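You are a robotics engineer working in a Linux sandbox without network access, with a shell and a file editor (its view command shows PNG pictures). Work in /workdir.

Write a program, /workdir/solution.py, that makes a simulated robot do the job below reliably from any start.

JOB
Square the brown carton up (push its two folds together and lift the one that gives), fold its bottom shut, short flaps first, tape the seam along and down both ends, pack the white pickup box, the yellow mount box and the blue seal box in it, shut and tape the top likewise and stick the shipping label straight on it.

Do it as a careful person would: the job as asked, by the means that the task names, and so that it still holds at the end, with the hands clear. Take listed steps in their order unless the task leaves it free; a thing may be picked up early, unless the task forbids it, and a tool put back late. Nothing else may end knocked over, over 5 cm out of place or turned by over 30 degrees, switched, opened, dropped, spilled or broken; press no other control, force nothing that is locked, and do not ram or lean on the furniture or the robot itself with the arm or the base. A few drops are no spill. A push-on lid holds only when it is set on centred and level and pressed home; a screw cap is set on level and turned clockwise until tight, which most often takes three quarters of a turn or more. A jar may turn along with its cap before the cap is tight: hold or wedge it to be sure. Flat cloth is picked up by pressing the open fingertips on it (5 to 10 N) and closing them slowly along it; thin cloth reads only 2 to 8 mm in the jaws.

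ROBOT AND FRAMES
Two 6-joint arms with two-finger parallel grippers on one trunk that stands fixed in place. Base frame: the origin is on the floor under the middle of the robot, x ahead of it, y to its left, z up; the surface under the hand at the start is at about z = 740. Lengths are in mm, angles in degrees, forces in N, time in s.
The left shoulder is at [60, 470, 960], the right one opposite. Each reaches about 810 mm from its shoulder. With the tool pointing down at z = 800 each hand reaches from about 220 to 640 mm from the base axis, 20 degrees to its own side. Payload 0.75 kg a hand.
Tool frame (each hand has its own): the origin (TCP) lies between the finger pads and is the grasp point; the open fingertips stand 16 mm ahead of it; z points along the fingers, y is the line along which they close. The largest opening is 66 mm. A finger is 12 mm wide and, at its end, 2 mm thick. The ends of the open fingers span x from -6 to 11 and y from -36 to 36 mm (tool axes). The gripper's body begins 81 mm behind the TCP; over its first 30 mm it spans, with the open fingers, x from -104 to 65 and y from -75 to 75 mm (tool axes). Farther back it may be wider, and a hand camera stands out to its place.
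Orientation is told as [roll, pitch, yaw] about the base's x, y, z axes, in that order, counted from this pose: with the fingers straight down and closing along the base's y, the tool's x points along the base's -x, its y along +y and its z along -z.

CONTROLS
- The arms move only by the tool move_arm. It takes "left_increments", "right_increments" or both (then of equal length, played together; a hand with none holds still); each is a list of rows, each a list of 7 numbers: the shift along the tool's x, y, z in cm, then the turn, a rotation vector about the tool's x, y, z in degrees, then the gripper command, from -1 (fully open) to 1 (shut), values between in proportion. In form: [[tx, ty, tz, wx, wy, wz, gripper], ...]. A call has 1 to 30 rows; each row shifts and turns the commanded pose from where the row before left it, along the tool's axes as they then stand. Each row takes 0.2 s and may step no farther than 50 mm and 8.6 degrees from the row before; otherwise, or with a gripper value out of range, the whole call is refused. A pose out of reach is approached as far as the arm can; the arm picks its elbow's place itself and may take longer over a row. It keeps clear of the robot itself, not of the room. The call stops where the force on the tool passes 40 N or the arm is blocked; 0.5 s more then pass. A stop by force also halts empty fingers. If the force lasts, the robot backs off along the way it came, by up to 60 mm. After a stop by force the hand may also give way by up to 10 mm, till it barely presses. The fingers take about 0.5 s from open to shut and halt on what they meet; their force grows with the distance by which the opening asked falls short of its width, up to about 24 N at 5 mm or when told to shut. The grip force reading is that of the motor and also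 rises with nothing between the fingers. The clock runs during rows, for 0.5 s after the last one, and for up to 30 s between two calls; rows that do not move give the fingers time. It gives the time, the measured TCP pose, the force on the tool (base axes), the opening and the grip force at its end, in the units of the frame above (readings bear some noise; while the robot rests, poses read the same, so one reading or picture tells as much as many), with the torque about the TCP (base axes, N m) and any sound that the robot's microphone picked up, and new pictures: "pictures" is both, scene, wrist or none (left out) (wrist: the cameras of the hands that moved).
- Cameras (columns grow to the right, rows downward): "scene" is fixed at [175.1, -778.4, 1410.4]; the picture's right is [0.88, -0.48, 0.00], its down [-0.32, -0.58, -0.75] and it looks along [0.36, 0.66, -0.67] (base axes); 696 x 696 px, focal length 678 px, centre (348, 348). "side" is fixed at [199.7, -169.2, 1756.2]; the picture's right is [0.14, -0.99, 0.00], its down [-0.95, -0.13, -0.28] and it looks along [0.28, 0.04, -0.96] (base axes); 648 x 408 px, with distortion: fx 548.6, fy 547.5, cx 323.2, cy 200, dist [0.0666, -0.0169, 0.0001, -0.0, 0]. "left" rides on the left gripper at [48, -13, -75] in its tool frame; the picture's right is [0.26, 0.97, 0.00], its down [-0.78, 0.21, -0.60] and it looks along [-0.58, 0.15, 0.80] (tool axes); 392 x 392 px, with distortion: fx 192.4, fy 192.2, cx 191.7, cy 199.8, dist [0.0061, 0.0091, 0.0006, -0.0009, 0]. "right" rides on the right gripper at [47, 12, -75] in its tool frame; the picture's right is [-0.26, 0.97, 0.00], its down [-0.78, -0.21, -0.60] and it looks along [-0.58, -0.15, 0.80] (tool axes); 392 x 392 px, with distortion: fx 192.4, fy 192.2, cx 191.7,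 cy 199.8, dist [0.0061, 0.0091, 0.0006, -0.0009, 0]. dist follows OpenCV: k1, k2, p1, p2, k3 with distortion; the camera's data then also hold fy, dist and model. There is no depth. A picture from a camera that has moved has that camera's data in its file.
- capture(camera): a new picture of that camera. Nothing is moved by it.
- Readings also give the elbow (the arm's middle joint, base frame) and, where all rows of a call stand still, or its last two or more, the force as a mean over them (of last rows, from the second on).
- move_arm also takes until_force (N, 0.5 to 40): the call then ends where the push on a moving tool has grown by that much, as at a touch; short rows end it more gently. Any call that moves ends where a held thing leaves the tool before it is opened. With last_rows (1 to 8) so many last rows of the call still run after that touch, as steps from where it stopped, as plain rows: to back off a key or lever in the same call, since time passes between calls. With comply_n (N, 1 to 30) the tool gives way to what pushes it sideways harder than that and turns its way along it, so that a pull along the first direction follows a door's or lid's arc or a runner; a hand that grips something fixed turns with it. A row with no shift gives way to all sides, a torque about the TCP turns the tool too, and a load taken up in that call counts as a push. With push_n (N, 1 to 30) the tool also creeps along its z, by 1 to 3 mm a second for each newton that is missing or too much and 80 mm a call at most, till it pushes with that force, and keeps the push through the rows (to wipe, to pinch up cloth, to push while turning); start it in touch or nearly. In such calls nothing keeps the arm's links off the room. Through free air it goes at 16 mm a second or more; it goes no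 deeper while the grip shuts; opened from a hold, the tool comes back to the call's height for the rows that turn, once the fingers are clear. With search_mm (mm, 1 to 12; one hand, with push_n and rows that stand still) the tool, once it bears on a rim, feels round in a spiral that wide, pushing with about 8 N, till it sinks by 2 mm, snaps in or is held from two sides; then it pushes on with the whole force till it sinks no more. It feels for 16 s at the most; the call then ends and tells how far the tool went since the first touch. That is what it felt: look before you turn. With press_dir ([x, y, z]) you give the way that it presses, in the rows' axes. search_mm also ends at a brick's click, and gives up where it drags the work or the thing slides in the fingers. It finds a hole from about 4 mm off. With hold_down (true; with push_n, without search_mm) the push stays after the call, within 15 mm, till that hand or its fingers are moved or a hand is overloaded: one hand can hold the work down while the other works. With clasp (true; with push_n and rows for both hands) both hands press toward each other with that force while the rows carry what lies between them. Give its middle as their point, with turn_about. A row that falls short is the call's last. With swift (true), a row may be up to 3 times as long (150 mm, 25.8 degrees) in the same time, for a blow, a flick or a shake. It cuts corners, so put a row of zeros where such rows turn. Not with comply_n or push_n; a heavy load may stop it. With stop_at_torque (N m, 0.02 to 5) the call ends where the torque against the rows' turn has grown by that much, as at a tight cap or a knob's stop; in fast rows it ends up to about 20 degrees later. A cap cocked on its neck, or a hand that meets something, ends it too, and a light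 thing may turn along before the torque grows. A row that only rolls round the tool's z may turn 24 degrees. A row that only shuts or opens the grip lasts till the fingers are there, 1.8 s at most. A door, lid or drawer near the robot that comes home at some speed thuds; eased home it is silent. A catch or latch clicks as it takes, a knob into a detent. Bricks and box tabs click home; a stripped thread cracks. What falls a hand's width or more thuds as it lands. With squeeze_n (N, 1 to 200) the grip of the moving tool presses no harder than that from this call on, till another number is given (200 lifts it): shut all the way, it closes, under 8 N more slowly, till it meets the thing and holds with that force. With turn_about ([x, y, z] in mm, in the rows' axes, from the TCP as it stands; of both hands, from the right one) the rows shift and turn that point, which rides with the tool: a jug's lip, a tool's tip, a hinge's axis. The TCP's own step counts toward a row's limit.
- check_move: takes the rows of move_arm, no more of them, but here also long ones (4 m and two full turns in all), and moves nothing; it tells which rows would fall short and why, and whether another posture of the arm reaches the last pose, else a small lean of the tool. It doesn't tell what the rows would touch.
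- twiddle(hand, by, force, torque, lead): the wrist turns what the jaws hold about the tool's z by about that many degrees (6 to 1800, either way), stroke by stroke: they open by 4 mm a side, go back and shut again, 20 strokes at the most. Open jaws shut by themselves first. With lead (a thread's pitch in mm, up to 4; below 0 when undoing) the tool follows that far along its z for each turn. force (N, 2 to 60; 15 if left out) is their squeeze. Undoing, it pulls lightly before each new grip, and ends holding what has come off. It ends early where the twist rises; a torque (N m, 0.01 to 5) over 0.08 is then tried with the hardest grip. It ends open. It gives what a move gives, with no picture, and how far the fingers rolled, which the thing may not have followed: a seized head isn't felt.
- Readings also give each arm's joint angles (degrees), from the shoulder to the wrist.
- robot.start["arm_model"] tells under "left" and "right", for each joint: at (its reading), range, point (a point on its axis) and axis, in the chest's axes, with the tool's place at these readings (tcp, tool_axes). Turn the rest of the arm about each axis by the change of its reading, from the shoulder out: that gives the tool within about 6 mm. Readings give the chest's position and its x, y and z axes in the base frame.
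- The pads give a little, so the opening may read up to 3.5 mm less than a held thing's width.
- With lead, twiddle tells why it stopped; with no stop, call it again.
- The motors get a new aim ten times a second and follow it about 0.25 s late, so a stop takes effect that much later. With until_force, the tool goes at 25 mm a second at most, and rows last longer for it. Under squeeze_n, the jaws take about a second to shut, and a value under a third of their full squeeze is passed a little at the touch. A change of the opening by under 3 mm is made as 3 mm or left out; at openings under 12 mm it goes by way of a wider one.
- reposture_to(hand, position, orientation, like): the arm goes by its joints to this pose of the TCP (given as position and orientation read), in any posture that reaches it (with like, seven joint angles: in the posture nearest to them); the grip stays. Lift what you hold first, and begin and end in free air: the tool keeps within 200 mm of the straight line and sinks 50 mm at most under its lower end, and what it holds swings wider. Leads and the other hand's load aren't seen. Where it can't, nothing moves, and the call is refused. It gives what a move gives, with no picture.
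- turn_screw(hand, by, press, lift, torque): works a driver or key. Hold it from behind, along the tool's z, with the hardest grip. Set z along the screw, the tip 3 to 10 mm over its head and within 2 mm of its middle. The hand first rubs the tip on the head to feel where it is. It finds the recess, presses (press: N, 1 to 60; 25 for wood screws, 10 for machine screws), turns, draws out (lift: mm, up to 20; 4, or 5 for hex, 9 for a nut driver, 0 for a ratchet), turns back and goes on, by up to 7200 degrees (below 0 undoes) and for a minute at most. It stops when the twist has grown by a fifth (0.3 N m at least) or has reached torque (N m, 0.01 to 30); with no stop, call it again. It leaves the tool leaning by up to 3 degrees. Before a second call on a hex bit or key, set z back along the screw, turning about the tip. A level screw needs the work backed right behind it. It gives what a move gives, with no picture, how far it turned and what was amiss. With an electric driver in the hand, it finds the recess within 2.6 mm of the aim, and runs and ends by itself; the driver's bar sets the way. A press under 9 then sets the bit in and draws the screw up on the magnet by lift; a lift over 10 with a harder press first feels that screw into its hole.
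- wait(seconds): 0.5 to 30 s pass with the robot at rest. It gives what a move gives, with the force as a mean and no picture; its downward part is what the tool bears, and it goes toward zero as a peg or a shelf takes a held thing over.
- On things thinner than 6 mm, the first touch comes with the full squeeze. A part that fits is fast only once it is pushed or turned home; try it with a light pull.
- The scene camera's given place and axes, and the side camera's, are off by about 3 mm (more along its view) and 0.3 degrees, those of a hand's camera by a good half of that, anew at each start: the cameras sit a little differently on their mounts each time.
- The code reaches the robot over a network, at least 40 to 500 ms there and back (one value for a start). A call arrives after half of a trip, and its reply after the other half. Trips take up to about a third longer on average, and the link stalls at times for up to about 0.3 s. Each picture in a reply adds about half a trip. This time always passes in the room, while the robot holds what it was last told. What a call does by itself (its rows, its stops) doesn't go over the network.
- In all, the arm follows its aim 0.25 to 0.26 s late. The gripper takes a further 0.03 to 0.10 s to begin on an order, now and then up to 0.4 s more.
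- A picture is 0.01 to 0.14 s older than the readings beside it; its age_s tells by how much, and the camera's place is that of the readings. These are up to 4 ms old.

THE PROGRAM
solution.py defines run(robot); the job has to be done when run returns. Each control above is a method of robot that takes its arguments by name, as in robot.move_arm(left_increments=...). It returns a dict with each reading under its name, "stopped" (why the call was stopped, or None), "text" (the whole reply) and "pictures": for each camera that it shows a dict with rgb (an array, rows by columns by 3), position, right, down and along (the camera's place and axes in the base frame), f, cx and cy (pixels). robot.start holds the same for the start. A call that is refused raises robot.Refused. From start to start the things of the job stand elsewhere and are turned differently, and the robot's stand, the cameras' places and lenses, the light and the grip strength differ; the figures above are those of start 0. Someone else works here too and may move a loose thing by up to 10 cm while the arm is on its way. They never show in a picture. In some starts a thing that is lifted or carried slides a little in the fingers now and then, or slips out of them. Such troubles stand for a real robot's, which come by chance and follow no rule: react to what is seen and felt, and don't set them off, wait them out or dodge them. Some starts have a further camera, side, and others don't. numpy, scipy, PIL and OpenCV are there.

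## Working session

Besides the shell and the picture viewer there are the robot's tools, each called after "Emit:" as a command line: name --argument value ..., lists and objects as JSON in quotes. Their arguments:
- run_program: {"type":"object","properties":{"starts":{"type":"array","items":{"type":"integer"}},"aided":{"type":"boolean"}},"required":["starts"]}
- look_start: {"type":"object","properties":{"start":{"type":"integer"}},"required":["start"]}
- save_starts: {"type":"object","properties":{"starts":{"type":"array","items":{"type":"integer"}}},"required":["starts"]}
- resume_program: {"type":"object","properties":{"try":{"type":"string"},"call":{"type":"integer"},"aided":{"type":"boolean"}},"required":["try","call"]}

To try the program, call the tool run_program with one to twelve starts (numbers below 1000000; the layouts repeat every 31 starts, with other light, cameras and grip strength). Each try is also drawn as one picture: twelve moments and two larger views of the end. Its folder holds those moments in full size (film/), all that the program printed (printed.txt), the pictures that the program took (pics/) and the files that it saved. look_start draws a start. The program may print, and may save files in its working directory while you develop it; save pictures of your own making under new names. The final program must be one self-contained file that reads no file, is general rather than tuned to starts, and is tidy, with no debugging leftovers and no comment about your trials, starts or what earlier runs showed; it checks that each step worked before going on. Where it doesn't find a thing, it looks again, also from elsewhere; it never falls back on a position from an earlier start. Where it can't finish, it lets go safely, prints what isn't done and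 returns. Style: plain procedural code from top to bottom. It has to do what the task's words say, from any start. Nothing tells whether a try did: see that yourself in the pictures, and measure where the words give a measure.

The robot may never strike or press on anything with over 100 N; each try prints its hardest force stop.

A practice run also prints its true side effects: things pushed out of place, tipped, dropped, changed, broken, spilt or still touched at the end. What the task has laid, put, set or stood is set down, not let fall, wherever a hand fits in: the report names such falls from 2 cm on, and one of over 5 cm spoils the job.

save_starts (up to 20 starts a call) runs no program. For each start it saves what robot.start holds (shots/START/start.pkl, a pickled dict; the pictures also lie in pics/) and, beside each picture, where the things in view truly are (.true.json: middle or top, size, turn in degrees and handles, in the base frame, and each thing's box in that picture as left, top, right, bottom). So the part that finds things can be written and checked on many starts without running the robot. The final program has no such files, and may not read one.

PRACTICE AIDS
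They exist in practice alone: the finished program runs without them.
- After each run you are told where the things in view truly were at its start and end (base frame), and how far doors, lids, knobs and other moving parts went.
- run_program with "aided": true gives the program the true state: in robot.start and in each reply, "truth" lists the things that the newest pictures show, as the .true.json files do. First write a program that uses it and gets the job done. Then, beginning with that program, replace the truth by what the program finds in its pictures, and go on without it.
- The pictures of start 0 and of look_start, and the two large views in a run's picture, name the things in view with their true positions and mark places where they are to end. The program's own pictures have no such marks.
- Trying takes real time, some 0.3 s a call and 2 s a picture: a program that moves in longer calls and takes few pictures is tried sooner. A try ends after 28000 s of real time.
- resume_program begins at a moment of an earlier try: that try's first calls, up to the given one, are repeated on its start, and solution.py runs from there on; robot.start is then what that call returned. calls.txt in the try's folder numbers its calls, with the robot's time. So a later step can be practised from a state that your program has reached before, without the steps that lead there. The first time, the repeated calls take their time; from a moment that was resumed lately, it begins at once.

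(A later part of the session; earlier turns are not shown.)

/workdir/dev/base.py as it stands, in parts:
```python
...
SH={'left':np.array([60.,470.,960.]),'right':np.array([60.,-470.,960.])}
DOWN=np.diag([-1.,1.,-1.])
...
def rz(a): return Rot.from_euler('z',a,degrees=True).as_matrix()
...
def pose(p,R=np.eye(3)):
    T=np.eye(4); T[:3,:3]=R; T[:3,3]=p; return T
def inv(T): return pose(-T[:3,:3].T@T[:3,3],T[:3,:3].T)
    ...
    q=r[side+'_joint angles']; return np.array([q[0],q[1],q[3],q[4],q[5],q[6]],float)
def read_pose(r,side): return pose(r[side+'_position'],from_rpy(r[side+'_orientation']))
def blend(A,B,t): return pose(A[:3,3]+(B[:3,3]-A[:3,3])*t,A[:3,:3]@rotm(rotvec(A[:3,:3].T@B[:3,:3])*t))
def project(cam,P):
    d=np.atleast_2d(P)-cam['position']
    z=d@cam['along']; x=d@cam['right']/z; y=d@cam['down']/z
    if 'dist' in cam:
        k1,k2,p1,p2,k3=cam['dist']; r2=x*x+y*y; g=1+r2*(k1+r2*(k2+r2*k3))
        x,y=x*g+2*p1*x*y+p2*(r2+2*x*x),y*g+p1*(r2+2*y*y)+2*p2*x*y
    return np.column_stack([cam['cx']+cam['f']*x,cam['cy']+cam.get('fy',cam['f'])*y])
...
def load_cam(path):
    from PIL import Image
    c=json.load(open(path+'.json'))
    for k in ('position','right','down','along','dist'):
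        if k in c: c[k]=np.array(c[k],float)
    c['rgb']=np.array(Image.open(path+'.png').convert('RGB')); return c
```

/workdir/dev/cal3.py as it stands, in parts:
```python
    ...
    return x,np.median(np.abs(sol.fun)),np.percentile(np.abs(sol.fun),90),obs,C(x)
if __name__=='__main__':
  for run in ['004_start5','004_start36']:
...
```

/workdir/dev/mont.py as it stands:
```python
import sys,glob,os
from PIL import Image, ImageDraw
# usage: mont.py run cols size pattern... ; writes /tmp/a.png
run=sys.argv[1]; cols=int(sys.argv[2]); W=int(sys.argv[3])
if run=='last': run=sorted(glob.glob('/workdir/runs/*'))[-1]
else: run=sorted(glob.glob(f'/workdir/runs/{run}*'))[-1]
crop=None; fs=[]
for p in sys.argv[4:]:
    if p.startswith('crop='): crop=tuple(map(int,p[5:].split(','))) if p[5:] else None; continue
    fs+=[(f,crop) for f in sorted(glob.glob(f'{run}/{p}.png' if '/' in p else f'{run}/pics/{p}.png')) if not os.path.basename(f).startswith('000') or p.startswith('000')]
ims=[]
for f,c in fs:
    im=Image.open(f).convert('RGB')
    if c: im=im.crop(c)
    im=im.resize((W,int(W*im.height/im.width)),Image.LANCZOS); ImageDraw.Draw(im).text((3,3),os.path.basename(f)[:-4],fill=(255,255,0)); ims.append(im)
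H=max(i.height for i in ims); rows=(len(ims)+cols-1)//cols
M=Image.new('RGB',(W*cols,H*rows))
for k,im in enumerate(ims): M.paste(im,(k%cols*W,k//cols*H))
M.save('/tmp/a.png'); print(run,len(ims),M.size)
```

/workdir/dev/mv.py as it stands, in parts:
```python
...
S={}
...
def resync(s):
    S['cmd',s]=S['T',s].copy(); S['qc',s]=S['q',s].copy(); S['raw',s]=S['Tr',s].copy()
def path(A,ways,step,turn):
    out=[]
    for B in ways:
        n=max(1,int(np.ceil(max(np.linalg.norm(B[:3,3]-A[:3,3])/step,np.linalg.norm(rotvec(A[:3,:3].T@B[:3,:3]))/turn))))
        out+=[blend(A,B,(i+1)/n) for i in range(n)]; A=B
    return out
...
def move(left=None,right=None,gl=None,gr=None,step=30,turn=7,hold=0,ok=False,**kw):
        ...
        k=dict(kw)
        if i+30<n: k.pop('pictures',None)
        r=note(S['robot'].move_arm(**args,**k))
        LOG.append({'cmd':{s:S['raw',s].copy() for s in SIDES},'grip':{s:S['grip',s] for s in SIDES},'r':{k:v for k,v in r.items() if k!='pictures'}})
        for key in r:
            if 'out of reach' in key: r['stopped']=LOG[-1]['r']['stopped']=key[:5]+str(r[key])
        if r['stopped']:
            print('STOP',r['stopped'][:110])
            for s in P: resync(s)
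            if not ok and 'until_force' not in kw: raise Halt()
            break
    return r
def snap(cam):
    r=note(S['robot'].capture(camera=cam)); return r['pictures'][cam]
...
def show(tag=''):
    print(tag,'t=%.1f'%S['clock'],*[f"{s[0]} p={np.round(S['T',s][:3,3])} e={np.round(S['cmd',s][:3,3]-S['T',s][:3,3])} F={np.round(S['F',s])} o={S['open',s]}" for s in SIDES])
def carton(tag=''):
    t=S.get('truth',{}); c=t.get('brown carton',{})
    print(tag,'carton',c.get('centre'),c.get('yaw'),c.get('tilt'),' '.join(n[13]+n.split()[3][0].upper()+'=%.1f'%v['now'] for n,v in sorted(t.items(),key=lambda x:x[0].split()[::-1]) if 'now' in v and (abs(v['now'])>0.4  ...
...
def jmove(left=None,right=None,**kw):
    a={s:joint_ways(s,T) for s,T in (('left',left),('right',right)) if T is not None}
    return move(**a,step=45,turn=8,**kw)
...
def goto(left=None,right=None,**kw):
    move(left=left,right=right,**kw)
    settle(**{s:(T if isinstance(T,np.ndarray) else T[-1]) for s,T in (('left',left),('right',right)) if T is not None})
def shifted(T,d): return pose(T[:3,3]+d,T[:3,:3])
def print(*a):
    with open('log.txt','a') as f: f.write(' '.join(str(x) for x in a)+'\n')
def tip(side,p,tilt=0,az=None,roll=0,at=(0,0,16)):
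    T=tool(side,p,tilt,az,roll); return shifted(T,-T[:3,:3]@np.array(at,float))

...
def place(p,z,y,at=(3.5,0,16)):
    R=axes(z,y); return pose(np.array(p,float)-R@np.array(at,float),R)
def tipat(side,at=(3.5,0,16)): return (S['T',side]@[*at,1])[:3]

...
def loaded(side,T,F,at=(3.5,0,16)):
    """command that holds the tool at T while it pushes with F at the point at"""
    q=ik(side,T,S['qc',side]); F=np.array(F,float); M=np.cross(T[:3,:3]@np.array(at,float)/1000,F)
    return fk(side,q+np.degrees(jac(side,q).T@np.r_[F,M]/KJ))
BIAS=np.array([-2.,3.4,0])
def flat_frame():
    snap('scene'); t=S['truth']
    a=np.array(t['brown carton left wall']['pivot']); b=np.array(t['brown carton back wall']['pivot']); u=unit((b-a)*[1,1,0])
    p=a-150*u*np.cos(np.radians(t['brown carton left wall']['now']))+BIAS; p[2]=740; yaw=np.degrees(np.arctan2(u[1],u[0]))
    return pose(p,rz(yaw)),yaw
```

```bash
cd /workdir; dev/l
```

```text
/workdir/runs/018_start10
CFG ((25, 0, (9.5, 0, 16), 11), (25, 0, (9.5, 0, 16), 11))
down [-16.7  -0.8   0.1] [ 3.88e+02 -5.00e-01 -1.00e-01]
4 [-6.  -5.   4.9] [ 3.765e+02 -1.000e+00  2.000e-01] [-6.  8.  4.] [-4. -4. -0.]
 carton None None None lW=2.0 back [395.0, -253.0, 751.0]
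10 [-2.9 -5.2  6.7] [375.2  -0.5   0.5] [-4. 12.  4.] [-4. -8.  2.]
 carton None None None lW=2.0 back [395.0, -252.0, 751.0]
16 [ 16.4 -30.5   9. ] [350.2  -5.9   2. ] [-0.  1.  0.] [-1. -1. -1.]
 carton None None None lW=2.0 back [393.0, -227.0, 751.0]
22 [ 25.5 -40.6  11. ] [339. -10.   2.] [-1.  3.  0.] [-4. -1. -0.]
 carton None None None lW=2.0 back [391.0, -216.0, 751.0]
27 [ 32.7 -51.6  12. ] [329.4 -12.7   3.1] [-1.  1. -3.] [-2.  1.  1.]
 carton None None None lW=2.0 back [390.0, -207.0, 751.0]
31 [ 38.5 -60.1  12.8] [322.8 -15.2   3.4] [-0.  1. -2.] [-5. -2.  1.]
 carton None None None lW=2.0 back [389.0, -200.0, 751.0]
35 [ 45.2 -67.3  15.6] [315.2 -17.2   3.6] [ 4. -6. -5.] [-1. -1.  0.]
 carton None None None lW=2.0 back [389.0, -192.0, 751.0]
CFG ((50, 90, (3.5, -2, 16), 3), (46, 0, (9.5, 0, 16), 8.5))
down [-8.6 -1.7  1.2] [385.8   0.7  -0. ]
4 [-0.5 -2.5  3. ] [ 3.778e+02  0.000e+00 -2.000e-01] [-5.  9.  5.] [-5. -5.  3.]
 carton None None None lW=2.0 back [396.0, -174.0, 751.0]
10 [-0.1 -1.8  3.1] [3.773e+02 3.000e-01 3.000e-01] [-2. 11.  5.] [ -8. -11.   2.]
 carton None None None lW=2.0 back [394.0, -174.0, 751.0]
16 [ 0.2 -1.5  3.2] [3.773e+02 1.300e+00 2.000e-01] [-5. 21.  6.] [ -2. -17.   0.]
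 carton None None None lW=2.0 back [394.0, -174.0, 751.0]
22 [ 0.4 -0.6  3.3] [3.774e+02 1.400e+00 2.000e-01] [ 0. 24.  2.] [ -1. -23.  -0.]
 carton None None None lW=2.0 back [395.0, -174.0, 751.0]
STOP stopped in row 3 (left hand): the arm was blocked (hand on something outside); the commanded pose is now the m
27 [-1.  -0.2  3.2] [3.775e+02 1.700e+00 2.000e-01] [-5.  3.  1.] [1. 0. 1.]
 carton None None None lW=2.0 back [395.0, -174.0, 751.0]
CFG ((22, 90, (3.5, -2, 16), 4), (22, 90, (3.5, -2, 16), 4))
down [-10.3  -0.2  -0.5] [ 3.843e+02 -2.200e+00 -3.000e-01]
4 [ 1.4 -3.2  1.1] [375.2  -2.8   1. ] [-8.  9.  3.] [-7. -6.  5.]
 carton None None None lW=2.0 back [394.0, -177.0, 751.0]
10 [-0.3 -1.3  0.9] [373.   -2.4   0.9] [-5. 14.  2.] [-11. -11.   4.]
 carton None None None lW=2.0 back [395.0, -175.0, 751.0]
16 [-0.3 -1.6  0.8] [372.5  -1.5   1. ] [ 2. 15.  2.] [ -3. -15.   3.]
 carton None None None lW=2.0 back [396.0, -174.0, 751.0]
22 [ 0.2 -1.4  0.5] [372.8  -1.6   0.8] [-1. 24.  2.] [ -9. -22.   1.]
 carton None None None lW=2.0 back [396.0, -174.0, 751.0]
STOP stopped in row 3 (left hand): the arm was blocked; the commanded pose is now the measured one
27 [-1.4 -1.1  0.9] [372.5  -1.4   1. ] [-6.  6.  2.] [3. 0. 0.]
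 carton None None None lW=2.0 back [396.0, -174.0, 751.0]
```

```bash
cd /workdir
tail -4 runs/017_start10/calls.txt
cat > solution.py <<'E'
import sys; sys.path.insert(0,'/workdir/dev')
from mv import *
S['resume']='017'
np.set_printoptions(suppress=True)
@guard
def run(robot):
        C,yaw=flat_frame(); W=lambda u,v,z:(C@[u,v,z,1])[:3]; U=C[:3,0]
        (tl,rl,al,dl),(tr,rr,ar,dr)=((50,90,(3.5,-2,16),3),(25,90,(3.5,-2,16),4))
        L=lambda u,z:tip('left',W(u-dl,0,z),tl,yaw,rl,at=al)
        R=lambda u,z:tip('right',W(u+dr,0,z),tr,yaw+180,rr,at=ar)
        loc=lambda s,a:np.round((inv(C)@[*tipat(s,a),1])[:3],1)
        move(left=shifted(S['cmd','left'],[0,0,60]),right=shifted(S['cmd','right'],15*U+[0,0,60]))
        jmove(left=L(-15,90),right=R(385,90),gl=1,gr=1)
        goto(left=L(-8,12),right=R(380,12))
        move(left=L(-6,-3),right=R(378,-1),step=4); print('down',loc('left',al),loc('right',ar))
        for F in (4,10,16,20):
            r=move(left=loaded('left',L(0,-3),U*F),right=loaded('right',R(370,1),-U*F),step=6,pictures='scene',ok=True)
            print(F,loc('left',al),loc('right',ar),S['F','left'].round(),S['F','right'].round()); carton()
        for a,F in ((8,20),(12,18),(20,12),(30,7),(45,4),(60,3),(75,2),(90,2),(100,2)):
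            r=move(left=loaded('left',L(0,-3),U*F),right=loaded('right',R(220+150*np.cos(np.radians(a)),150*np.sin(np.radians(a))-4),-U*F),step=6,pictures='scene',ok=True)
            print(a,loc('left',al),loc('right',ar),S['F','left'].round(),S['F','right'].round()); carton()
E
python dev/dry.py 017 -1
```

```text
24 32.4 s move_arm
25 34.6 s move_arm
26 38.2 s wait
27 38.2 s capture
DRY ok 37 s
```

Emit:
resume_program --try "017_start10" --call 26 --aided true

```text
start 10: the program ran to its end; ended at 53 s after 8 calls; force stops 1, the hardest at 40 N; side effects: pack seal is still touched; picture: runs/019_start10/film.png
truly, at the start (base frame, mm): white pickup box middle [309.0, -508.0, 757.0], turned -71.0 degrees; brown carton inside top [344.0, -109.0, 818.0], turned -87.0 degrees; yellow mount box middle [366.0, 218.0, 760.0], turned 34.0 degrees; blue seal box middle [341.0, 96.0, 755.0], turned -35.0 degrees; shipping label middle [568.0, -398.0, 815.0], turned -95.0 degrees; brown carton left bottom flap middle [302.0, -76.0, 748.0], turned to 0.0 degrees (shut 90.0, open 0.0); brown carton left wall middle [387.0, -72.0, 748.0], turned to 2.0 degrees (shut 90.0, open 0.0); brown carton front bottom flap middle [300.0, -111.0, 742.0], turned to 0.0 degrees (shut 90.0, open 0.0); brown carton left top flap middle [471.0, -67.0, 748.0], turned to 0.0 degrees (shut 90.0, open 0.0); brown carton front top flap middle [477.0, -102.0, 742.0], turned to 0.0 degrees (shut 90.0, open 0.0); brown carton back wall middle [396.0, -256.0, 751.0], turned to 178.0 degrees (shut 90.0, open 0.0); brown carton back bottom flap middle [307.0, -261.0, 751.0], turned to 0.0 degrees (shut 90.0, open 0.0); brown carton back top flap middle [484.0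, -252.0, 751.0], turned to 0.0 degrees (shut 90.0, open 0.0); label feeder middle [594.0, -400.0, 777.0], turned -95.0 degrees; red tape gun middle [549.0, 230.0, 769.0], turned -78.0 degrees
truly, at the end (base frame, mm): brown carton middle [391.0, -153.0, 742.0], turned -87.0 degrees; white pickup box middle [309.0, -508.0, 757.0], turned -71.0 degrees; brown carton inside top [346.0, -156.0, 818.0], turned -87.0 degrees; yellow mount box middle [366.0, 218.0, 760.0], turned 34.0 degrees; blue seal box middle [344.0, 88.0, 755.0], turned -33.0 degrees; shipping label middle [568.0, -398.0, 815.0], turned -95.0 degrees; brown carton right wall middle [400.0, -338.0, 744.0], turned to 2.0 degrees (shut 90.0, open 0.0); brown carton left wall middle [389.0, -118.0, 748.0], turned to 2.0 degrees (shut 90.0, open 0.0); brown carton back wall middle [398.0, -303.0, 751.0], turned to 178.0 degrees (shut 90.0, open 0.0); brown carton right bottom flap middle [315.0, -342.0, 744.0], turned to -0.0 degrees (shut 90.0, open 0.0); brown carton left top flap middle [474.0, -114.0, 748.0], turned to -0.1 degrees (shut 90.0, open 0.0); brown carton left bottom flap middle [305.0, -122.0, 749.0], turned to -1.1 degrees (shut 90.0, open 0.0); brown carton back top flap middle [487.0, -299.0, 751.0], turned to 0.0 degrees (shut 90.0, open 0.0); brown carton back bottom flap middle [310.0, -307.0, 751.0], turned to 0.0 degrees (shut 90.0, open 0.0); brown carton front top flap middle [480.0, -149.0, 742.0], turned to 0.4 degrees (shut 90.0, open 0.0); brown carton front bottom flap middle [302.0, -158.0, 743.0], turned to 1.1 degrees (shut 90.0, open 0.0)
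truly, parts that move: brown carton left bottom flap turns from 90 (shut) to 0 (open) degrees: 0 at the start, -1.2 to 0 on the way, -1.1 at the end; brown carton left wall turns from 90 (shut) to 0 (open) degrees: 2 at the start, 2 to 9.7 on the way, 2 at the end; brown carton front bottom flap turns from 90 (shut) to 0 (open) degrees: 0 at the start, -0.1 to 1.1 on the way, 1.1 at the end; brown carton left top flap turns from 90 (shut) to 0 (open) degrees: 0 at the start, -0.1 to 0 on the way, -0.1 at the end; brown carton front top flap turns from 90 (shut) to 0 (open) degrees: 0 at the start, 0 to 0.5 on the way, 0.4 at the end; brown carton back wall turns from 90 (shut) to 0 (open) degrees: 178 at the start, 170.3 to 178 on the way, 178 at the end; brown carton back bottom flap turns from 90 (shut) to 0 (open) degrees: 0 at the start, 0 to 0 on the way, 0 at the end; brown carton back top flap turns from 90 (shut) to 0 (open) degrees: 0 at the start, 0 to 0.4 on the way, 0 at the end
```

```bash
cd /workdir; dev/l
```

```text
/workdir/runs/019_start10
STOP stopped in row 1 (left hand): the force on the tool passed its limit at 40 N (the readings are from after the 
halt t=52.4 l p=[386. -12. 782.] e=[0. 0. 0.] F=[-2.  2.  4.] o=0.0 r p=[ 409. -416.  767.] e=[0. 0. 0.] F=[2. 0. 0.] o=0.0
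```

```bash
cd /workdir; python - <<'E'
s=open('solution.py').read()
s=s.replace("        jmove(left=L(-15,90)","""        B=lambda p,z,a:pose([p[0]-2,p[1]+3,z],rz(a)@DOWN)
        jmove(left=B((341,96),840,-35),gl=-1); goto(left=B((341,96),800,-35)); move(left=B((341,96),756,-35),step=10); move(gl=1,hold=3,squeeze_n=12); show('box')
        move(left=[B((341,96),840,-35),B((290,330),840,-35)]); move(left=B((290,330),756,-35),step=15); move(gl=-1,hold=2,squeeze_n=200); move(left=B((290,330),860,-35))
        jmove(left=L(-15,90)""")
open('solution.py','w').write(s)
E
python dev/dry.py 017 -1
```

```text
DRY ok 53 s
```

Emit:
resume_program --try "017_start10" --call 26 --aided true

```text
start 10: the program ran to its end; ended at 67 s after 17 calls; force stops 0; side effects: none; picture: runs/020_start10/film.png
truly, at the start (base frame, mm): white pickup box middle [309.0, -508.0, 757.0], turned -71.0 degrees; brown carton inside top [344.0, -109.0, 818.0], turned -87.0 degrees; yellow mount box middle [366.0, 218.0, 760.0], turned 34.0 degrees; blue seal box middle [341.0, 96.0, 755.0], turned -35.0 degrees; shipping label middle [568.0, -398.0, 815.0], turned -95.0 degrees; brown carton left bottom flap middle [302.0, -76.0, 748.0], turned to 0.0 degrees (shut 90.0, open 0.0); brown carton left wall middle [387.0, -72.0, 748.0], turned to 2.0 degrees (shut 90.0, open 0.0); brown carton front bottom flap middle [300.0, -111.0, 742.0], turned to 0.0 degrees (shut 90.0, open 0.0); brown carton left top flap middle [471.0, -67.0, 748.0], turned to 0.0 degrees (shut 90.0, open 0.0); brown carton front top flap middle [477.0, -102.0, 742.0], turned to 0.0 degrees (shut 90.0, open 0.0); brown carton back wall middle [396.0, -256.0, 751.0], turned to 178.0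 degrees (shut 90.0, open 0.0); brown carton back bottom flap middle [307.0, -261.0, 751.0], turned to 0.0 degrees (shut 90.0, open 0.0); brown carton back top flap middle [484.0, -252.0, 751.0], turned to 0.0 degrees (shut 90.0, open 0.0); label feeder middle [594.0, -400.0, 777.0], turned -95.0 degrees; red tape gun middle [549.0, 230.0, 769.0], turned -78.0 degrees
truly, at the end (base frame, mm): white pickup box middle [309.0, -508.0, 757.0], turned -71.0 degrees; brown carton inside top [348.0, -153.0, 818.0], turned -88.0 degrees; yellow mount box middle [366.0, 218.0, 760.0], turned 34.0 degrees; blue seal box middle [294.0, 330.0, 755.0], turned -35.0 degrees; shipping label middle [568.0, -398.0, 815.0], turned -95.0 degrees; brown carton right wall middle [399.0, -336.0, 744.0], turned to 2.0 degrees (shut 90.0, open 0.0); brown carton left wall middle [391.0, -116.0, 748.0], turned to 2.0 degrees (shut 90.0, open 0.0); brown carton back wall middle [398.0, -301.0, 751.0], turned to 178.0 degrees (shut 90.0, open 0.0); brown carton right bottom flap middle [314.0, -339.0, 744.0], turned to -0.0 degrees (shut 90.0, open 0.0); brown carton left bottom flap middle [306.0, -119.0, 748.0], turned to -0.3 degrees (shut 90.0, open 0.0); brown carton left top flap middle [476.0, -113.0, 748.0], turned to -0.1 degrees (shut 90.0, open 0.0); brown carton back top flap middle [487.0, -298.0, 751.0], turned to -0.6 degrees (shut 90.0, open 0.0); brown carton back bottom flap middle [309.0, -304.0, 751.0], turned to 0.0 degrees (shut 90.0, open 0.0); brown carton front bottom flap middle [304.0, -154.0, 742.0], turned to 0.7 degrees (shut 90.0, open 0.0); brown carton front top flap middle [481.0, -148.0, 742.0], turned to 0.5 degrees (shut 90.0, open 0.0); label feeder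 middle [594.0, -400.0, 777.0], turned -95.0 degrees
truly, parts that move: brown carton left bottom flap turns from 90 (shut) to 0 (open) degrees: 0 at the start, -0.3 to 0 on the way, -0.3 at the end; brown carton left wall turns from 90 (shut) to 0 (open) degrees: 2 at the start, 2 to 3.6 on the way, 2 at the end; brown carton front bottom flap turns from 90 (shut) to 0 (open) degrees: 0 at the start, -0.1 to 0.7 on the way, 0.7 at the end; brown carton left top flap turns from 90 (shut) to 0 (open) degrees: 0 at the start, -0.1 to 0 on the way, -0.1 at the end; brown carton front top flap turns from 90 (shut) to 0 (open) degrees: 0 at the start, 0 to 0.5 on the way, 0.5 at the end; brown carton back wall turns from 90 (shut) to 0 (open) degrees: 178 at the start, 176.4 to 178 on the way, 178 at the end; brown carton back bottom flap turns from 90 (shut) to 0 (open) degrees: 0 at the start, 0 to 0 on the way, 0 at the end; brown carton back top flap turns from 90 (shut) to 0 (open) degrees: 0 at the start, -0.6 to 0.3 on the way, -0.6 at the end
```

```bash
cd /workdir; dev/l
```

```text
/workdir/runs/020_start10
box t=48.3 l p=[340.  96. 762.] e=[-1.  3. -6.] F=[ 1. -0.  4.] o=54.7 r p=[ 407. -399.  833.] e=[ 0. -2.  5.] F=[ 3. -0. -6.] o=65.9
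STOP stopped in row 3 (right hand): the held thing left the tool; the commanded pose is now the measured one
halt t=66.8 l p=[378.  -9. 753.] e=[0. 0. 0.] F=[ 0. -0. -2.] o=0.0 r p=[ 407. -414.  757.] e=[0. 0. 0.] F=[ 1. -1. -1.] o=0.0
```

```bash
cd /workdir
cat > dev/top.py <<'E'
from base import *
import glob,sys
from PIL import Image
def truth(n): return {t['name']:t for f in sorted(glob.glob(f'/workdir/shots/{n}/pics/*.true.json')) for t in json.load(open(f))['things']}
def cam(n,name): return load_cam(glob.glob(f'/workdir/shots/{n}/pics/*{name}.png')[0][:-4])
def warp(c,z=740,k=3.):
    xs=np.arange(850,100,-k); ys=np.arange(600,-700,-k); X,Y=np.meshgrid(xs,ys,indexing='ij')
    P=np.c_[X.ravel(),Y.ravel(),np.full(X.size,z)]; px=project(c,P); px[(P-c['position'])@c['along']<0]=-9
    return cv2.remap(c['rgb'],px[:,0].reshape(X.shape).astype('f4'),px[:,1].reshape(X.shape).astype('f4'),cv2.INTER_LINEAR)
if __name__=='__main__':
    ims=[]
    for n in map(int,sys.argv[2:]):
        im=warp(cam(n,sys.argv[1])).copy(); P=lambda x,y:(int((600-y)/3),int((850-x)/3))
        for s in (470,-470): cv2.circle(im,P(60,s),200,(255,255,0),1)
        cv2.line(im,P(178,600),P(178,-700),(255,0,0),1); cv2.putText(im,str(n),(4,20),0,.7,(255,0,255),2); ims.append(im)
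    while len(ims)%4: ims.append(ims[0]*0)
    Image.fromarray(np.vstack([np.hstack(ims[i:i+4]) for i in range(0,len(ims),4)])).save('/tmp/a.png')
E
cd dev; python top.py scene $(seq 0 19); python - <<'E'
from top import *
for n in range(31):
    T=truth(n); t=T.get('brown carton inside'); g=T.get('red tape gun',{}); f=T.get('shipping label',{})
    a=np.radians(t['yaw']); u=np.array([np.cos(a),np.sin(a)]); v=np.array([-u[1],u[0]]); c=np.array(t['top'][:2])+44.5*v; A=c-110*u
    print(n,'yaw',t['yaw'],'A',A.round(),'C',(A+370*u).round(),'ledge',(A+135*u-125*v).round(),'gun',g.get('centre',[0,0])[:2],g.get('yaw'),'lab',f.get('centre',[0,0])[:2],f.get('yaw'))
E
```

```text
0 yaw -75.0 A [473.  37.] C [ 568. -321.] ledge [ 387. -126.] gun [615.0, 232.0] -83.0 lab [555.0, -451.0] -97.0
1 yaw -70.0 A [396.  -0.] C [ 523. -348.] ledge [ 325. -170.] gun [475.0, 234.0] -98.0 lab [520.0, -428.0] -123.0
2 yaw -77.0 A [381.  25.] C [ 464. -335.] ledge [ 289. -134.] gun [0, 0] None lab [443.0, -417.0] -95.0
3 yaw -97.0 A [414.  70.] C [ 368. -297.] ledge [273. -49.] gun [0, 0] None lab [460.0, -442.0] -90.0
4 yaw -112.0 A [517.  57.] C [ 379. -286.] ledge [351. -21.] gun [394.0, 294.0] -89.0 lab [444.0, -408.0] -91.0
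5 yaw -90.0 A [460.  35.] C [ 460. -335.] ledge [ 334. -100.] gun [524.0, 231.0] -80.0 lab [490.0, -450.0] -90.0
6 yaw -105.0 A [537.  -6.] C [ 442. -364.] ledge [ 382. -104.] gun [0, 0] None lab [613.0, -426.0] -96.0
7 yaw -90.0 A [460. 185.] C [ 460. -185.] ledge [334.  50.] gun [524.0, 381.0] -80.0 lab [490.0, -300.0] -90.0
8 yaw -80.0 A [424. 145.] C [ 488. -219.] ledge [324. -10.] gun [0, 0] None lab [607.0, -313.0] -113.0
9 yaw -88.0 A [399. 108.] C [ 412. -261.] ledge [278. -31.] gun [516.0, 339.0] -82.0 lab [485.0, -380.0] -99.0
10 yaw -87.0 A [383.   3.] C [ 402. -366.] ledge [ 265. -138.] gun [549.0, 230.0] -78.0 lab [568.0, -398.0] -95.0
11 yaw -88.0 A [435. 136.] C [ 448. -233.] ledge [314.  -3.] gun [541.0, 344.0] -75.0 lab [575.0, -299.0] -72.0
12 yaw -112.0 A [457. 107.] C [ 319. -236.] ledge [291.  29.] gun [497.0, 347.0] -84.0 lab [571.0, -317.0] -68.0
13 yaw -60.0 A [339.  -6.] C [ 524. -327.] ledge [ 298. -186.] gun [0, 0] None lab [480.0, -476.0] -60.0
14 yaw -81.0 A [387. -31.] C [ 445. -397.] ledge [ 284. -184.] gun [0, 0] None lab [482.0, -496.0] -120.0
15 yaw -95.0 A [312.  43.] C [ 280. -326.] ledge [176. -81.] gun [0, 0] None lab [395.0, -454.0] -75.0
16 yaw -78.0 A [462.  34.] C [ 539. -328.] ledge [ 367. -124.] gun [556.0, 228.0] -85.0 lab [599.0, -444.0] -75.0
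17 yaw -65.0 A [375.  36.] C [ 531. -300.] ledge [ 319. -140.] gun [0, 0] None lab [552.0, -402.0] -125.0
18 yaw -75.0 A [317.  78.] C [ 412. -280.] ledge [231. -85.] gun [0, 0] None lab [413.0, -402.0] -85.0
19 yaw -92.0 A [473. -29.] C [ 460. -398.] ledge [ 344. -159.] gun [0, 0] None lab [555.0, -466.0] -88.0
20 yaw -74.0 A [295.  61.] C [ 397. -295.] ledge [ 213. -103.] gun [456.0, 269.0] -78.0 lab [366.0, -390.0] -77.0
21 yaw -179.0 A [ 559. -216.] C [ 189. -222.] ledge [422. -93.] gun [424.0, 231.0] -80.0 lab [390.0, -450.0] -90.0
22 yaw -81.0 A [362.  49.] C [ 420. -317.] ledge [ 259. -104.] gun [518.0, 256.0] -86.0 lab [485.0, -411.0] -94.0
23 yaw -112.0 A [513.  97.] C [ 375. -246.] ledge [347.  19.] gun [514.0, 346.0] -99.0 lab [605.0, -334.0] -111.0
24 yaw -84.0 A [267.   9.] C [ 305. -359.] ledge [ 157. -138.] gun [454.0, 227.0] -86.0 lab [494.0, -435.0] -95.0
25 yaw -71.0 A [354. -63.] C [ 475. -412.] ledge [ 280. -231.] gun [550.0, 174.0] -94.0 lab [543.0, -460.0] -91.0
26 yaw -90.0 A [458. 149.] C [ 458. -221.] ledge [334.  14.] gun [524.0, 331.0] -80.0 lab [490.0, -350.0] -90.0
27 yaw -98.0 A [403.  17.] C [ 352. -350.] ledge [ 261. -100.] gun [0, 0] None lab [555.0, -363.0] -101.0
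28 yaw -85.0 A [400. -39.] C [ 432. -407.] ledge [ 287. -184.] gun [469.0, 198.0] -72.0 lab [532.0, -512.0] -111.0
29 yaw -95.0 A [434.   1.] C [ 402. -368.] ledge [ 298. -123.] gun [0, 0] None lab [492.0, -496.0] -90.0
30 yaw -90.0 A [460. -15.] C [ 460. -385.] ledge [ 334. -150.] gun [524.0, 181.0] -80.0 lab [490.0, -500.0] -90.0
```

View /tmp/a.png

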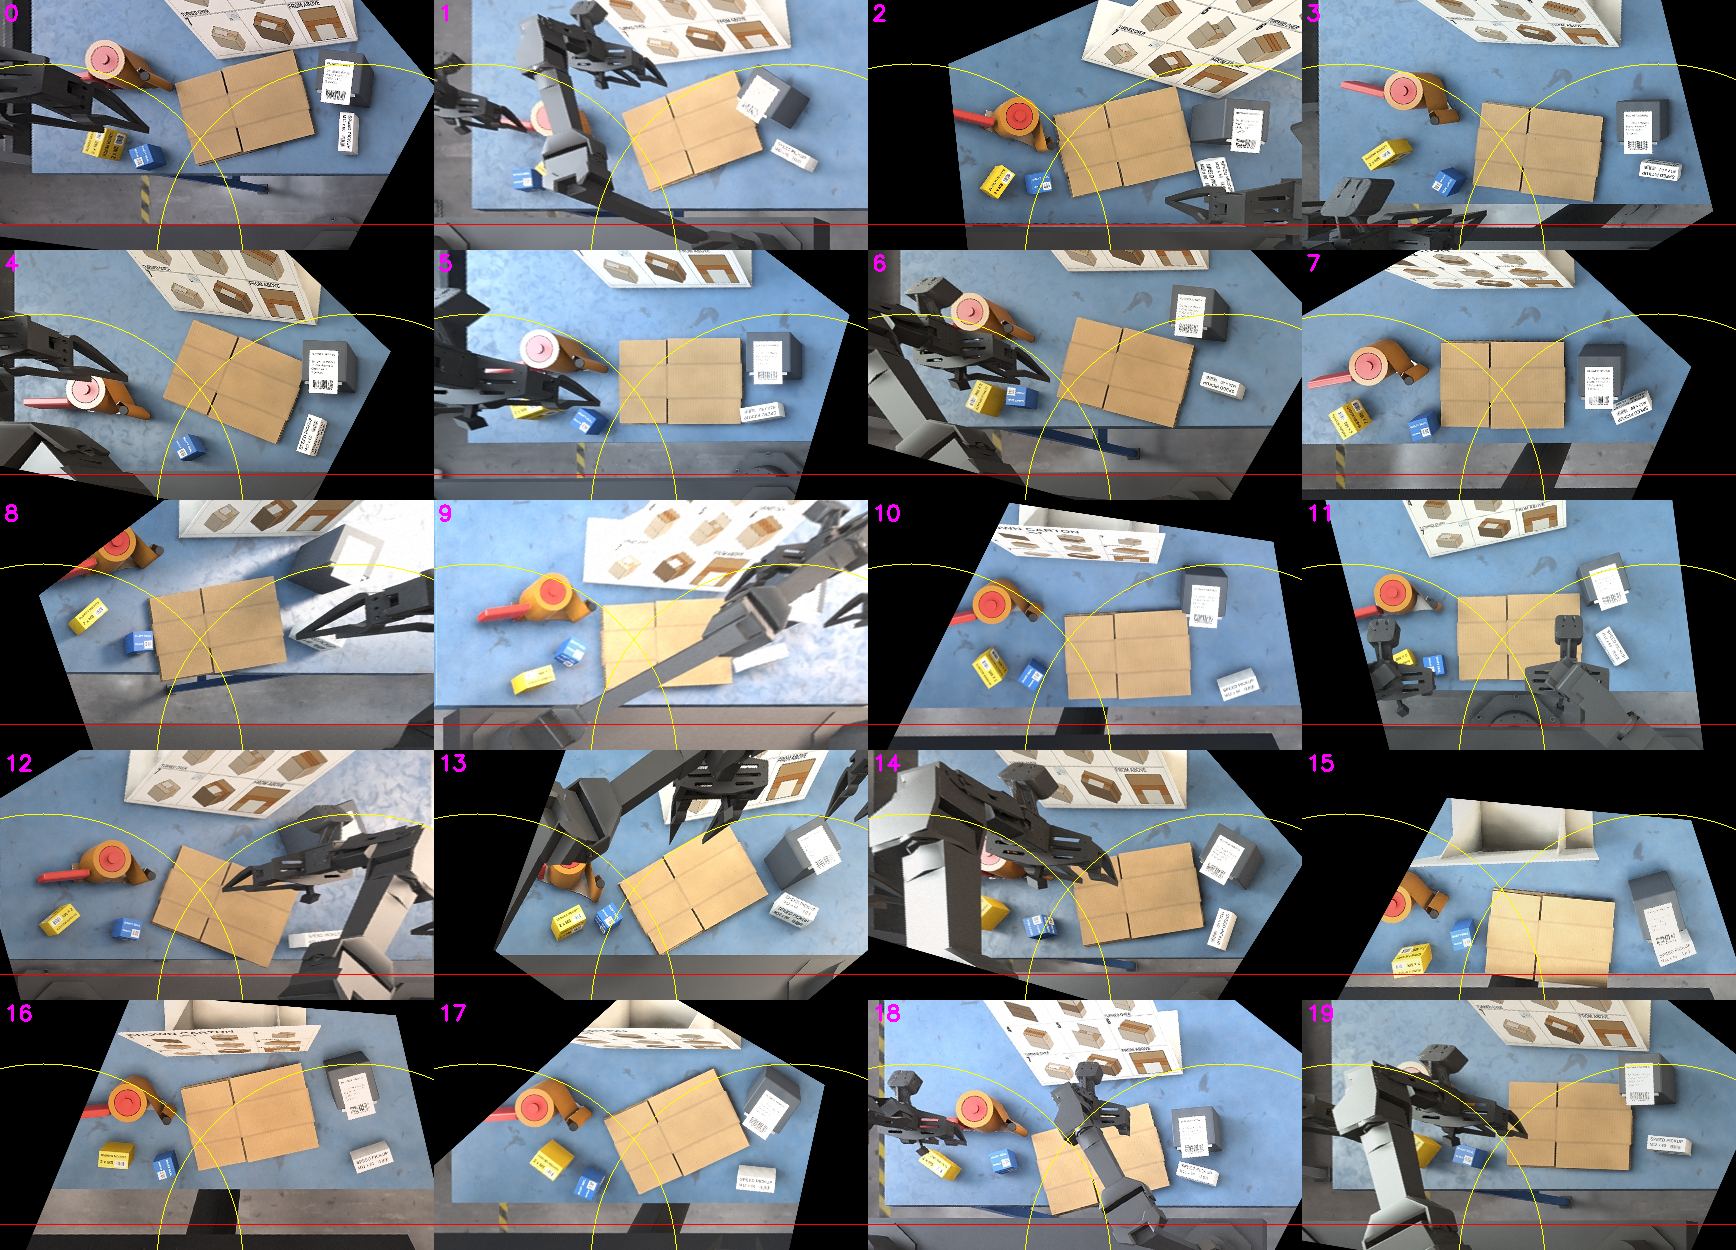

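```bash
cd /workdir
python - <<'E'
s=open('dev/mv.py').read()
s=s.replace("""            for s in P: resync(s)
            if not ok""","""            for s in P: resync(s)
            if 'held thing' in r['stopped'] and S.get('again',0)<4 and not ok:
                S['again']=S.get('again',0)+1
                r=move(**{s:P[s][-1] for s in P},step=step,turn=turn,**kw); S['again']=0; return r
            if not ok""")
s+='''
def park(side,name,to):
    t=S['truth'][name]; p=np.array(t['centre'])+BIAS; a=t['yaw']
    d=p-SH[side]; az=np.degrees(np.arctan2(d[1],d[0])); a=az+(a-az+90)%180-90
    B=lambda p,z:pose([p[0],p[1],z],rz(a)@DOWN); g='g'+side[0]
    jmove(**{side:B(p,850),g:-1}); goto(**{side:B(p,805)}); move(**{side:B(p,756)},step=10); move(**{g:1},hold=3,squeeze_n=12)
    move(**{side:[B(p,860),B(to,860)]}); move(**{side:B(to,756)},step=15); move(**{g:-1},hold=2,squeeze_n=200); move(**{side:B(to,870)})
np.set_printoptions(suppress=True,precision=1)
'''
open('dev/mv.py','w').write(s)
E
cat > solution.py <<'E'
import sys; sys.path.insert(0,'/workdir/dev')
from mv import *
@guard
def run(robot):
    park('left','blue seal box',(290,330))
    C,yaw=flat_frame(); W=lambda u,v,z:(C@[u,v,z,1])[:3]; U=C[:3,0]; D=lambda *a:C[:3,:3]@a
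    loc=lambda s,a:np.round((inv(C)@[*tipat(s,a),1])[:3],1)
    al=(9.5,-34,16); ar=(3.5,-35,16)
    L=lambda v,z:place(W(135,v,z),D(0.8,0.25,-1),D(0.5,1,0.65),al)
    R=lambda u,z:tip('right',W(u,-90,z),32,yaw+180,90,at=ar)
    print(L(0,0)[:3,:3].round(2))
    jmove(left=L(-140,100),right=R(385,90),gl=-1,gr=-1)
    goto(left=L(-131,22),right=R(380,14)); goto(left=L(-127,13),step=4); snap('left'); print(loc('left',al))
    move(left=L(-122,-7),right=R(376,-2),step=3,pictures='wrist'); print('down',loc('left',al),loc('right',ar))
    move(right=loaded('right',R(364,0),-3*U),step=4); print('in',loc('left',al),loc('right',ar))
    for a in (6,10,15,20,26):
        move(right=loaded('right',R(214+150*np.cos(np.radians(a)),150*np.sin(np.radians(a))-3),-3*U),step=5,pictures='scene')
        print(a,loc('left',al),loc('right',ar)); carton()
    snap('left')
E
python dev/dry.py 10; head -3 /tmp/dry/log.txt
```

```text
DRY ok 33 s
[[ 0.6  0.8  0.2]
 [ 0.7 -0.3 -0.6]
 [-0.4  0.5 -0.8]]
```

Emit:
run_program --starts '[10]' --aided true

```text
start 10: the program ran to its end; ended at 33 s after 25 calls; force stops 0; side effects: none; picture: runs/021_start10/film.png
truly, at the start (base frame, mm): white pickup box middle [309.0, -508.0, 757.0], turned -71.0 degrees; brown carton inside top [344.0, -109.0, 818.0], turned -87.0 degrees; yellow mount box middle [366.0, 218.0, 760.0], turned 34.0 degrees; blue seal box middle [341.0, 96.0, 755.0], turned -35.0 degrees; shipping label middle [568.0, -398.0, 815.0], turned -95.0 degrees; brown carton left bottom flap middle [302.0, -76.0, 748.0], turned to 0.0 degrees (shut 90.0, open 0.0); brown carton left wall middle [387.0, -72.0, 748.0], turned to 2.0 degrees (shut 90.0, open 0.0); brown carton front bottom flap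 middle [300.0, -111.0, 742.0], turned to 0.0 degrees (shut 90.0, open 0.0); brown carton left top flap middle [471.0, -67.0, 748.0], turned to 0.0 degrees (shut 90.0, open 0.0); brown carton front top flap middle [477.0, -102.0, 742.0], turned to 0.0 degrees (shut 90.0, open 0.0); brown carton back wall middle [396.0, -256.0, 751.0], turned to 178.0 degrees (shut 90.0, open 0.0); brown carton back bottom flap middle [307.0, -261.0, 751.0], turned to 0.0 degrees (shut 90.0, open 0.0); brown carton back top flap middle [484.0, -252.0, 751.0], turned to 0.0 degrees (shut 90.0, open 0.0); label feeder middle [594.0, -400.0, 777.0], turned -95.0 degrees; red tape gun middle [549.0, 230.0, 769.0], turned -78.0 degrees
truly, at the end (base frame, mm): brown carton middle [392.0, -98.0, 742.0], turned -88.0 degrees; white pickup box middle [309.0, -508.0, 757.0], turned -71.0 degrees; brown carton inside top [348.0, -100.0, 818.0], turned -88.0 degrees; yellow mount box middle [366.0, 218.0, 760.0], turned 34.0 degrees; blue seal box middle [298.0, 326.0, 755.0], turned -35.0 degrees; shipping label middle [568.0, -398.0, 815.0], turned -95.0 degrees; brown carton front bottom flap middle [304.0, -101.0, 742.0], turned to 0.0 degrees (shut 90.0, open 0.0); brown carton left bottom flap middle [306.0, -66.0, 748.0], turned to 0.0 degrees (shut 90.0, open 0.0); brown carton back bottom flap middle [309.0, -251.0, 751.0], turned to -0.0 degrees (shut 90.0, open 0.0); brown carton left wall middle [391.0, -63.0, 748.0], turned to 2.0 degrees (shut 90.0, open 0.0); brown carton back wall middle [397.0, -248.0, 751.0], turned to 178.0 degrees (shut 90.0, open 0.0); brown carton front top flap middle [481.0, -95.0, 742.0], turned to 0.1 degrees (shut 90.0, open 0.0); brown carton left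 top flap middle [476.0, -60.0, 748.0], turned to 0.0 degrees (shut 90.0, open 0.0); brown carton back top flap middle [486.0, -245.0, 751.0], turned to 0.0 degrees (shut 90.0, open 0.0); label feeder middle [594.0, -400.0, 777.0], turned -95.0 degrees; red tape gun middle [549.0, 230.0, 769.0], turned -78.0 degrees
truly, parts that move: brown carton left bottom flap turns from 90 (shut) to 0 (open) degrees: 0 at the start, 0 to 0 on the way, 0 at the end; brown carton left wall turns from 90 (shut) to 0 (open) degrees: 2 at the start, 2 to 4.6 on the way, 2 at the end; brown carton front bottom flap turns from 90 (shut) to 0 (open) degrees: 0 at the start, 0 to 0 on the way, 0 at the end; brown carton left top flap turns from 90 (shut) to 0 (open) degrees: 0 at the start, 0 to 0 on the way, 0 at the end; brown carton front top flap turns from 90 (shut) to 0 (open) degrees: 0 at the start, 0 to 0.1 on the way, 0.1 at the end; brown carton back wall turns from 90 (shut) to 0 (open) degrees: 178 at the start, 175.4 to 178 on the way, 178 at the end; brown carton back bottom flap turns from 90 (shut) to 0 (open) degrees: 0 at the start, 0 to 0 on the way, -0 at the end; brown carton back top flap turns from 90 (shut) to 0 (open) degrees: 0 at the start, 0 to 0 on the way, 0 at the end
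```

```bash
cd /workdir; dev/l; python dev/mont.py last 3 392 '*_left'
```

```text
/workdir/runs/021_start10
[[ 0.6  0.8  0.2]
 [ 0.7 -0.3 -0.6]
 [-0.4  0.5 -0.8]]
[ 135.  -127.2   13.5]
down [ 138.8 -124.1    3.6] [374.4 -90.8   0.9]
in [ 139.  -123.8    3.2] [368.1 -88.6   0.1]
6 [ 138.1 -124.     0.5] [359.1 -92.4  10.8]
 carton None None None rB=0.5 lW=4.6 rW=4.6 back [398.0, -248.0, 758.0]
10 [ 138.2 -123.9    0.6] [357.6 -91.7  21. ]
 carton None None None lW=2.0 rW=2.0 back [397.0, -248.0, 751.0]
15 [ 138.2 -123.9    0.6] [354.7 -92.1  33.6]
 carton None None None lW=2.0 rW=2.0 back [397.0, -248.0, 751.0]
20 [ 138.2 -123.8    0.6] [351.1 -93.1  46.2]
 carton None None None lW=2.0 rW=2.0 back [397.0, -248.0, 751.0]
26 [ 138.2 -123.8    0.6] [345.3 -94.   60.5]
 carton None None None lW=2.0 rW=2.0 back [397.0, -248.0, 751.0]
/workdir/runs/021_start10 3 (1176, 392)
```

```bash
cd /workdir; grep -n capture runs/021_start10/calls.txt; cat > solution.py <<'E'
import sys; sys.path.insert(0,'/workdir/dev')
from mv import *
S['resume']='021'
@guard
def run(robot):
    C,yaw=flat_frame(); W=lambda u,v,z:(C@[u,v,z,1])[:3]; U=C[:3,0]; D=lambda *a:C[:3,:3]@a
    loc=lambda s,a:np.round((inv(C)@[*tipat(s,a),1])[:3],1)
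    al=(9.5,-34,16); ar=(3.5,-35,16)
    L=lambda v,z:place(W(135,v,z),D(0.8,0.33,-1),D(0.5,1,0.8),al)
    R=lambda u,z:tip('right',W(u,-85,z),45,yaw+180,90,at=ar)
    move(left=L(-131,22),right=R(380,14))
    goto(left=L(-131,8),right=R(378,6),step=4); print(loc('left',al),loc('right',ar))
    move(right=R(374,-3),step=3); move(right=R(361,-1),step=3,pictures='scene');  print('in',loc('left',al),loc('right',ar)); carton()
    move(left=shifted(S['cmd','left'],D(0,14,0)),step=3,pictures='wrist'); print('push',loc('left',al))
    move(left=L(-113,-12),step=3,pictures='wrist'); print('down',loc('left',al),loc('right',ar))
    for a in (6,10,15,20,26):
        move(right=R(210+150*np.cos(np.radians(a)),150*np.sin(np.radians(a))-3),step=5,pictures='scene')
        print(a,loc('left',al),loc('right',ar)); carton()
    snap('left')
E
python dev/dry.py 021 -1
```

```text
10:10 15.8 s capture
17:17 23.6 s capture
25:25 33.3 s capture
DRY ok 18 s
```

Emit:
resume_program --try "021_start10" --call 17 --aided true

```text
start 10: the program ran to its end; ended at 25 s after 3 calls; force stops 0; side effects: none; picture: runs/022_start10/film.png
truly, at the start (base frame, mm): white pickup box middle [309.0, -508.0, 757.0], turned -71.0 degrees; brown carton inside top [344.0, -109.0, 818.0], turned -87.0 degrees; yellow mount box middle [366.0, 218.0, 760.0], turned 34.0 degrees; blue seal box middle [341.0, 96.0, 755.0], turned -35.0 degrees; shipping label middle [568.0, -398.0, 815.0], turned -95.0 degrees; brown carton left bottom flap middle [302.0, -76.0, 748.0], turned to 0.0 degrees (shut 90.0, open 0.0); brown carton left wall middle [387.0, -72.0, 748.0], turned to 2.0 degrees (shut 90.0, open 0.0); brown carton front bottom flap middle [300.0, -111.0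, 742.0], turned to 0.0 degrees (shut 90.0, open 0.0); brown carton left top flap middle [471.0, -67.0, 748.0], turned to 0.0 degrees (shut 90.0, open 0.0); brown carton front top flap middle [477.0, -102.0, 742.0], turned to 0.0 degrees (shut 90.0, open 0.0); brown carton back wall middle [396.0, -256.0, 751.0], turned to 178.0 degrees (shut 90.0, open 0.0); brown carton back bottom flap middle [307.0, -261.0, 751.0], turned to 0.0 degrees (shut 90.0, open 0.0); brown carton back top flap middle [484.0, -252.0, 751.0], turned to 0.0 degrees (shut 90.0, open 0.0); label feeder middle [594.0, -400.0, 777.0], turned -95.0 degrees; red tape gun middle [549.0, 230.0, 769.0], turned -78.0 degrees
truly, at the end (base frame, mm): brown carton middle [388.0, -107.0, 742.0], turned -87.0 degrees; white pickup box middle [309.0, -508.0, 757.0], turned -71.0 degrees; brown carton inside top [344.0, -109.0, 818.0], turned -87.0 degrees; yellow mount box middle [366.0, 218.0, 760.0], turned 34.0 degrees; blue seal box middle [298.0, 326.0, 755.0], turned -35.0 degrees; shipping label middle [568.0, -398.0, 815.0], turned -95.0 degrees; brown carton front bottom flap middle [300.0, -111.0, 742.0], turned to 0.0 degrees (shut 90.0, open 0.0); brown carton right bottom flap middle [313.0, -296.0, 744.0], turned to -0.0 degrees (shut 90.0, open 0.0); brown carton left bottom flap middle [302.0, -76.0, 748.0], turned to 0.0 degrees (shut 90.0, open 0.0); brown carton back bottom flap middle [307.0, -261.0, 751.0], turned to 0.0 degrees (shut 90.0, open 0.0); brown carton right wall middle [398.0, -292.0, 744.0], turned to 2.0 degrees (shut 90.0, open 0.0); brown carton left wall middle [387.0, -72.0, 748.0], turned to 2.0 degrees (shut 90.0, open 0.0); brown carton back wall middle [396.0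, -256.0, 751.0], turned to 178.0 degrees (shut 90.0, open 0.0); brown carton right top flap middle [482.0, -287.0, 744.0], turned to -0.0 degrees (shut 90.0, open 0.0); brown carton front top flap middle [477.0, -102.0, 742.0], turned to 0.0 degrees (shut 90.0, open 0.0); brown carton back top flap middle [484.0, -252.0, 751.0], turned to 0.0 degrees (shut 90.0, open 0.0)
truly, parts that move: brown carton left bottom flap turns from 90 (shut) to 0 (open) degrees: 0 at the start, 0 to 0 on the way, 0 at the end; brown carton left wall turns from 90 (shut) to 0 (open) degrees: 2 at the start, 2 to 2 on the way, 2 at the end; brown carton front bottom flap turns from 90 (shut) to 0 (open) degrees: 0 at the start, 0 to 0 on the way, 0 at the end; brown carton left top flap turns from 90 (shut) to 0 (open) degrees: 0 at the start, 0 to 0 on the way, 0 at the end; brown carton front top flap turns from 90 (shut) to 0 (open) degrees: 0 at the start, 0 to 0 on the way, 0 at the end; brown carton back wall turns from 90 (shut) to 0 (open) degrees: 178 at the start, 178 to 178 on the way, 178 at the end; brown carton back bottom flap turns from 90 (shut) to 0 (open) degrees: 0 at the start, 0 to 0 on the way, 0 at the end; brown carton back top flap turns from 90 (shut) to 0 (open) degrees: 0 at the start, 0 to 0 on the way, 0 at the end
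```

```bash
cd /workdir; dev/l; python dev/mont.py last 3 392 '*_left'
```

```text
/workdir/runs/022_start10
STOP left row 1 (row 1: the arm would meet the robot's body; short by 6.0 mm and 2.0 degrees)
halt t=24.6 l p=[ 276. -145.  787.] e=[0. 0. 0.] F=[ 2. -4. -2.] o=65.9 r p=[ 312. -360.  787.] e=[0. 0. 0.] F=[-7. -0.  4.] o=65.9
/workdir/runs/022_start10 1 (1176, 392)
```

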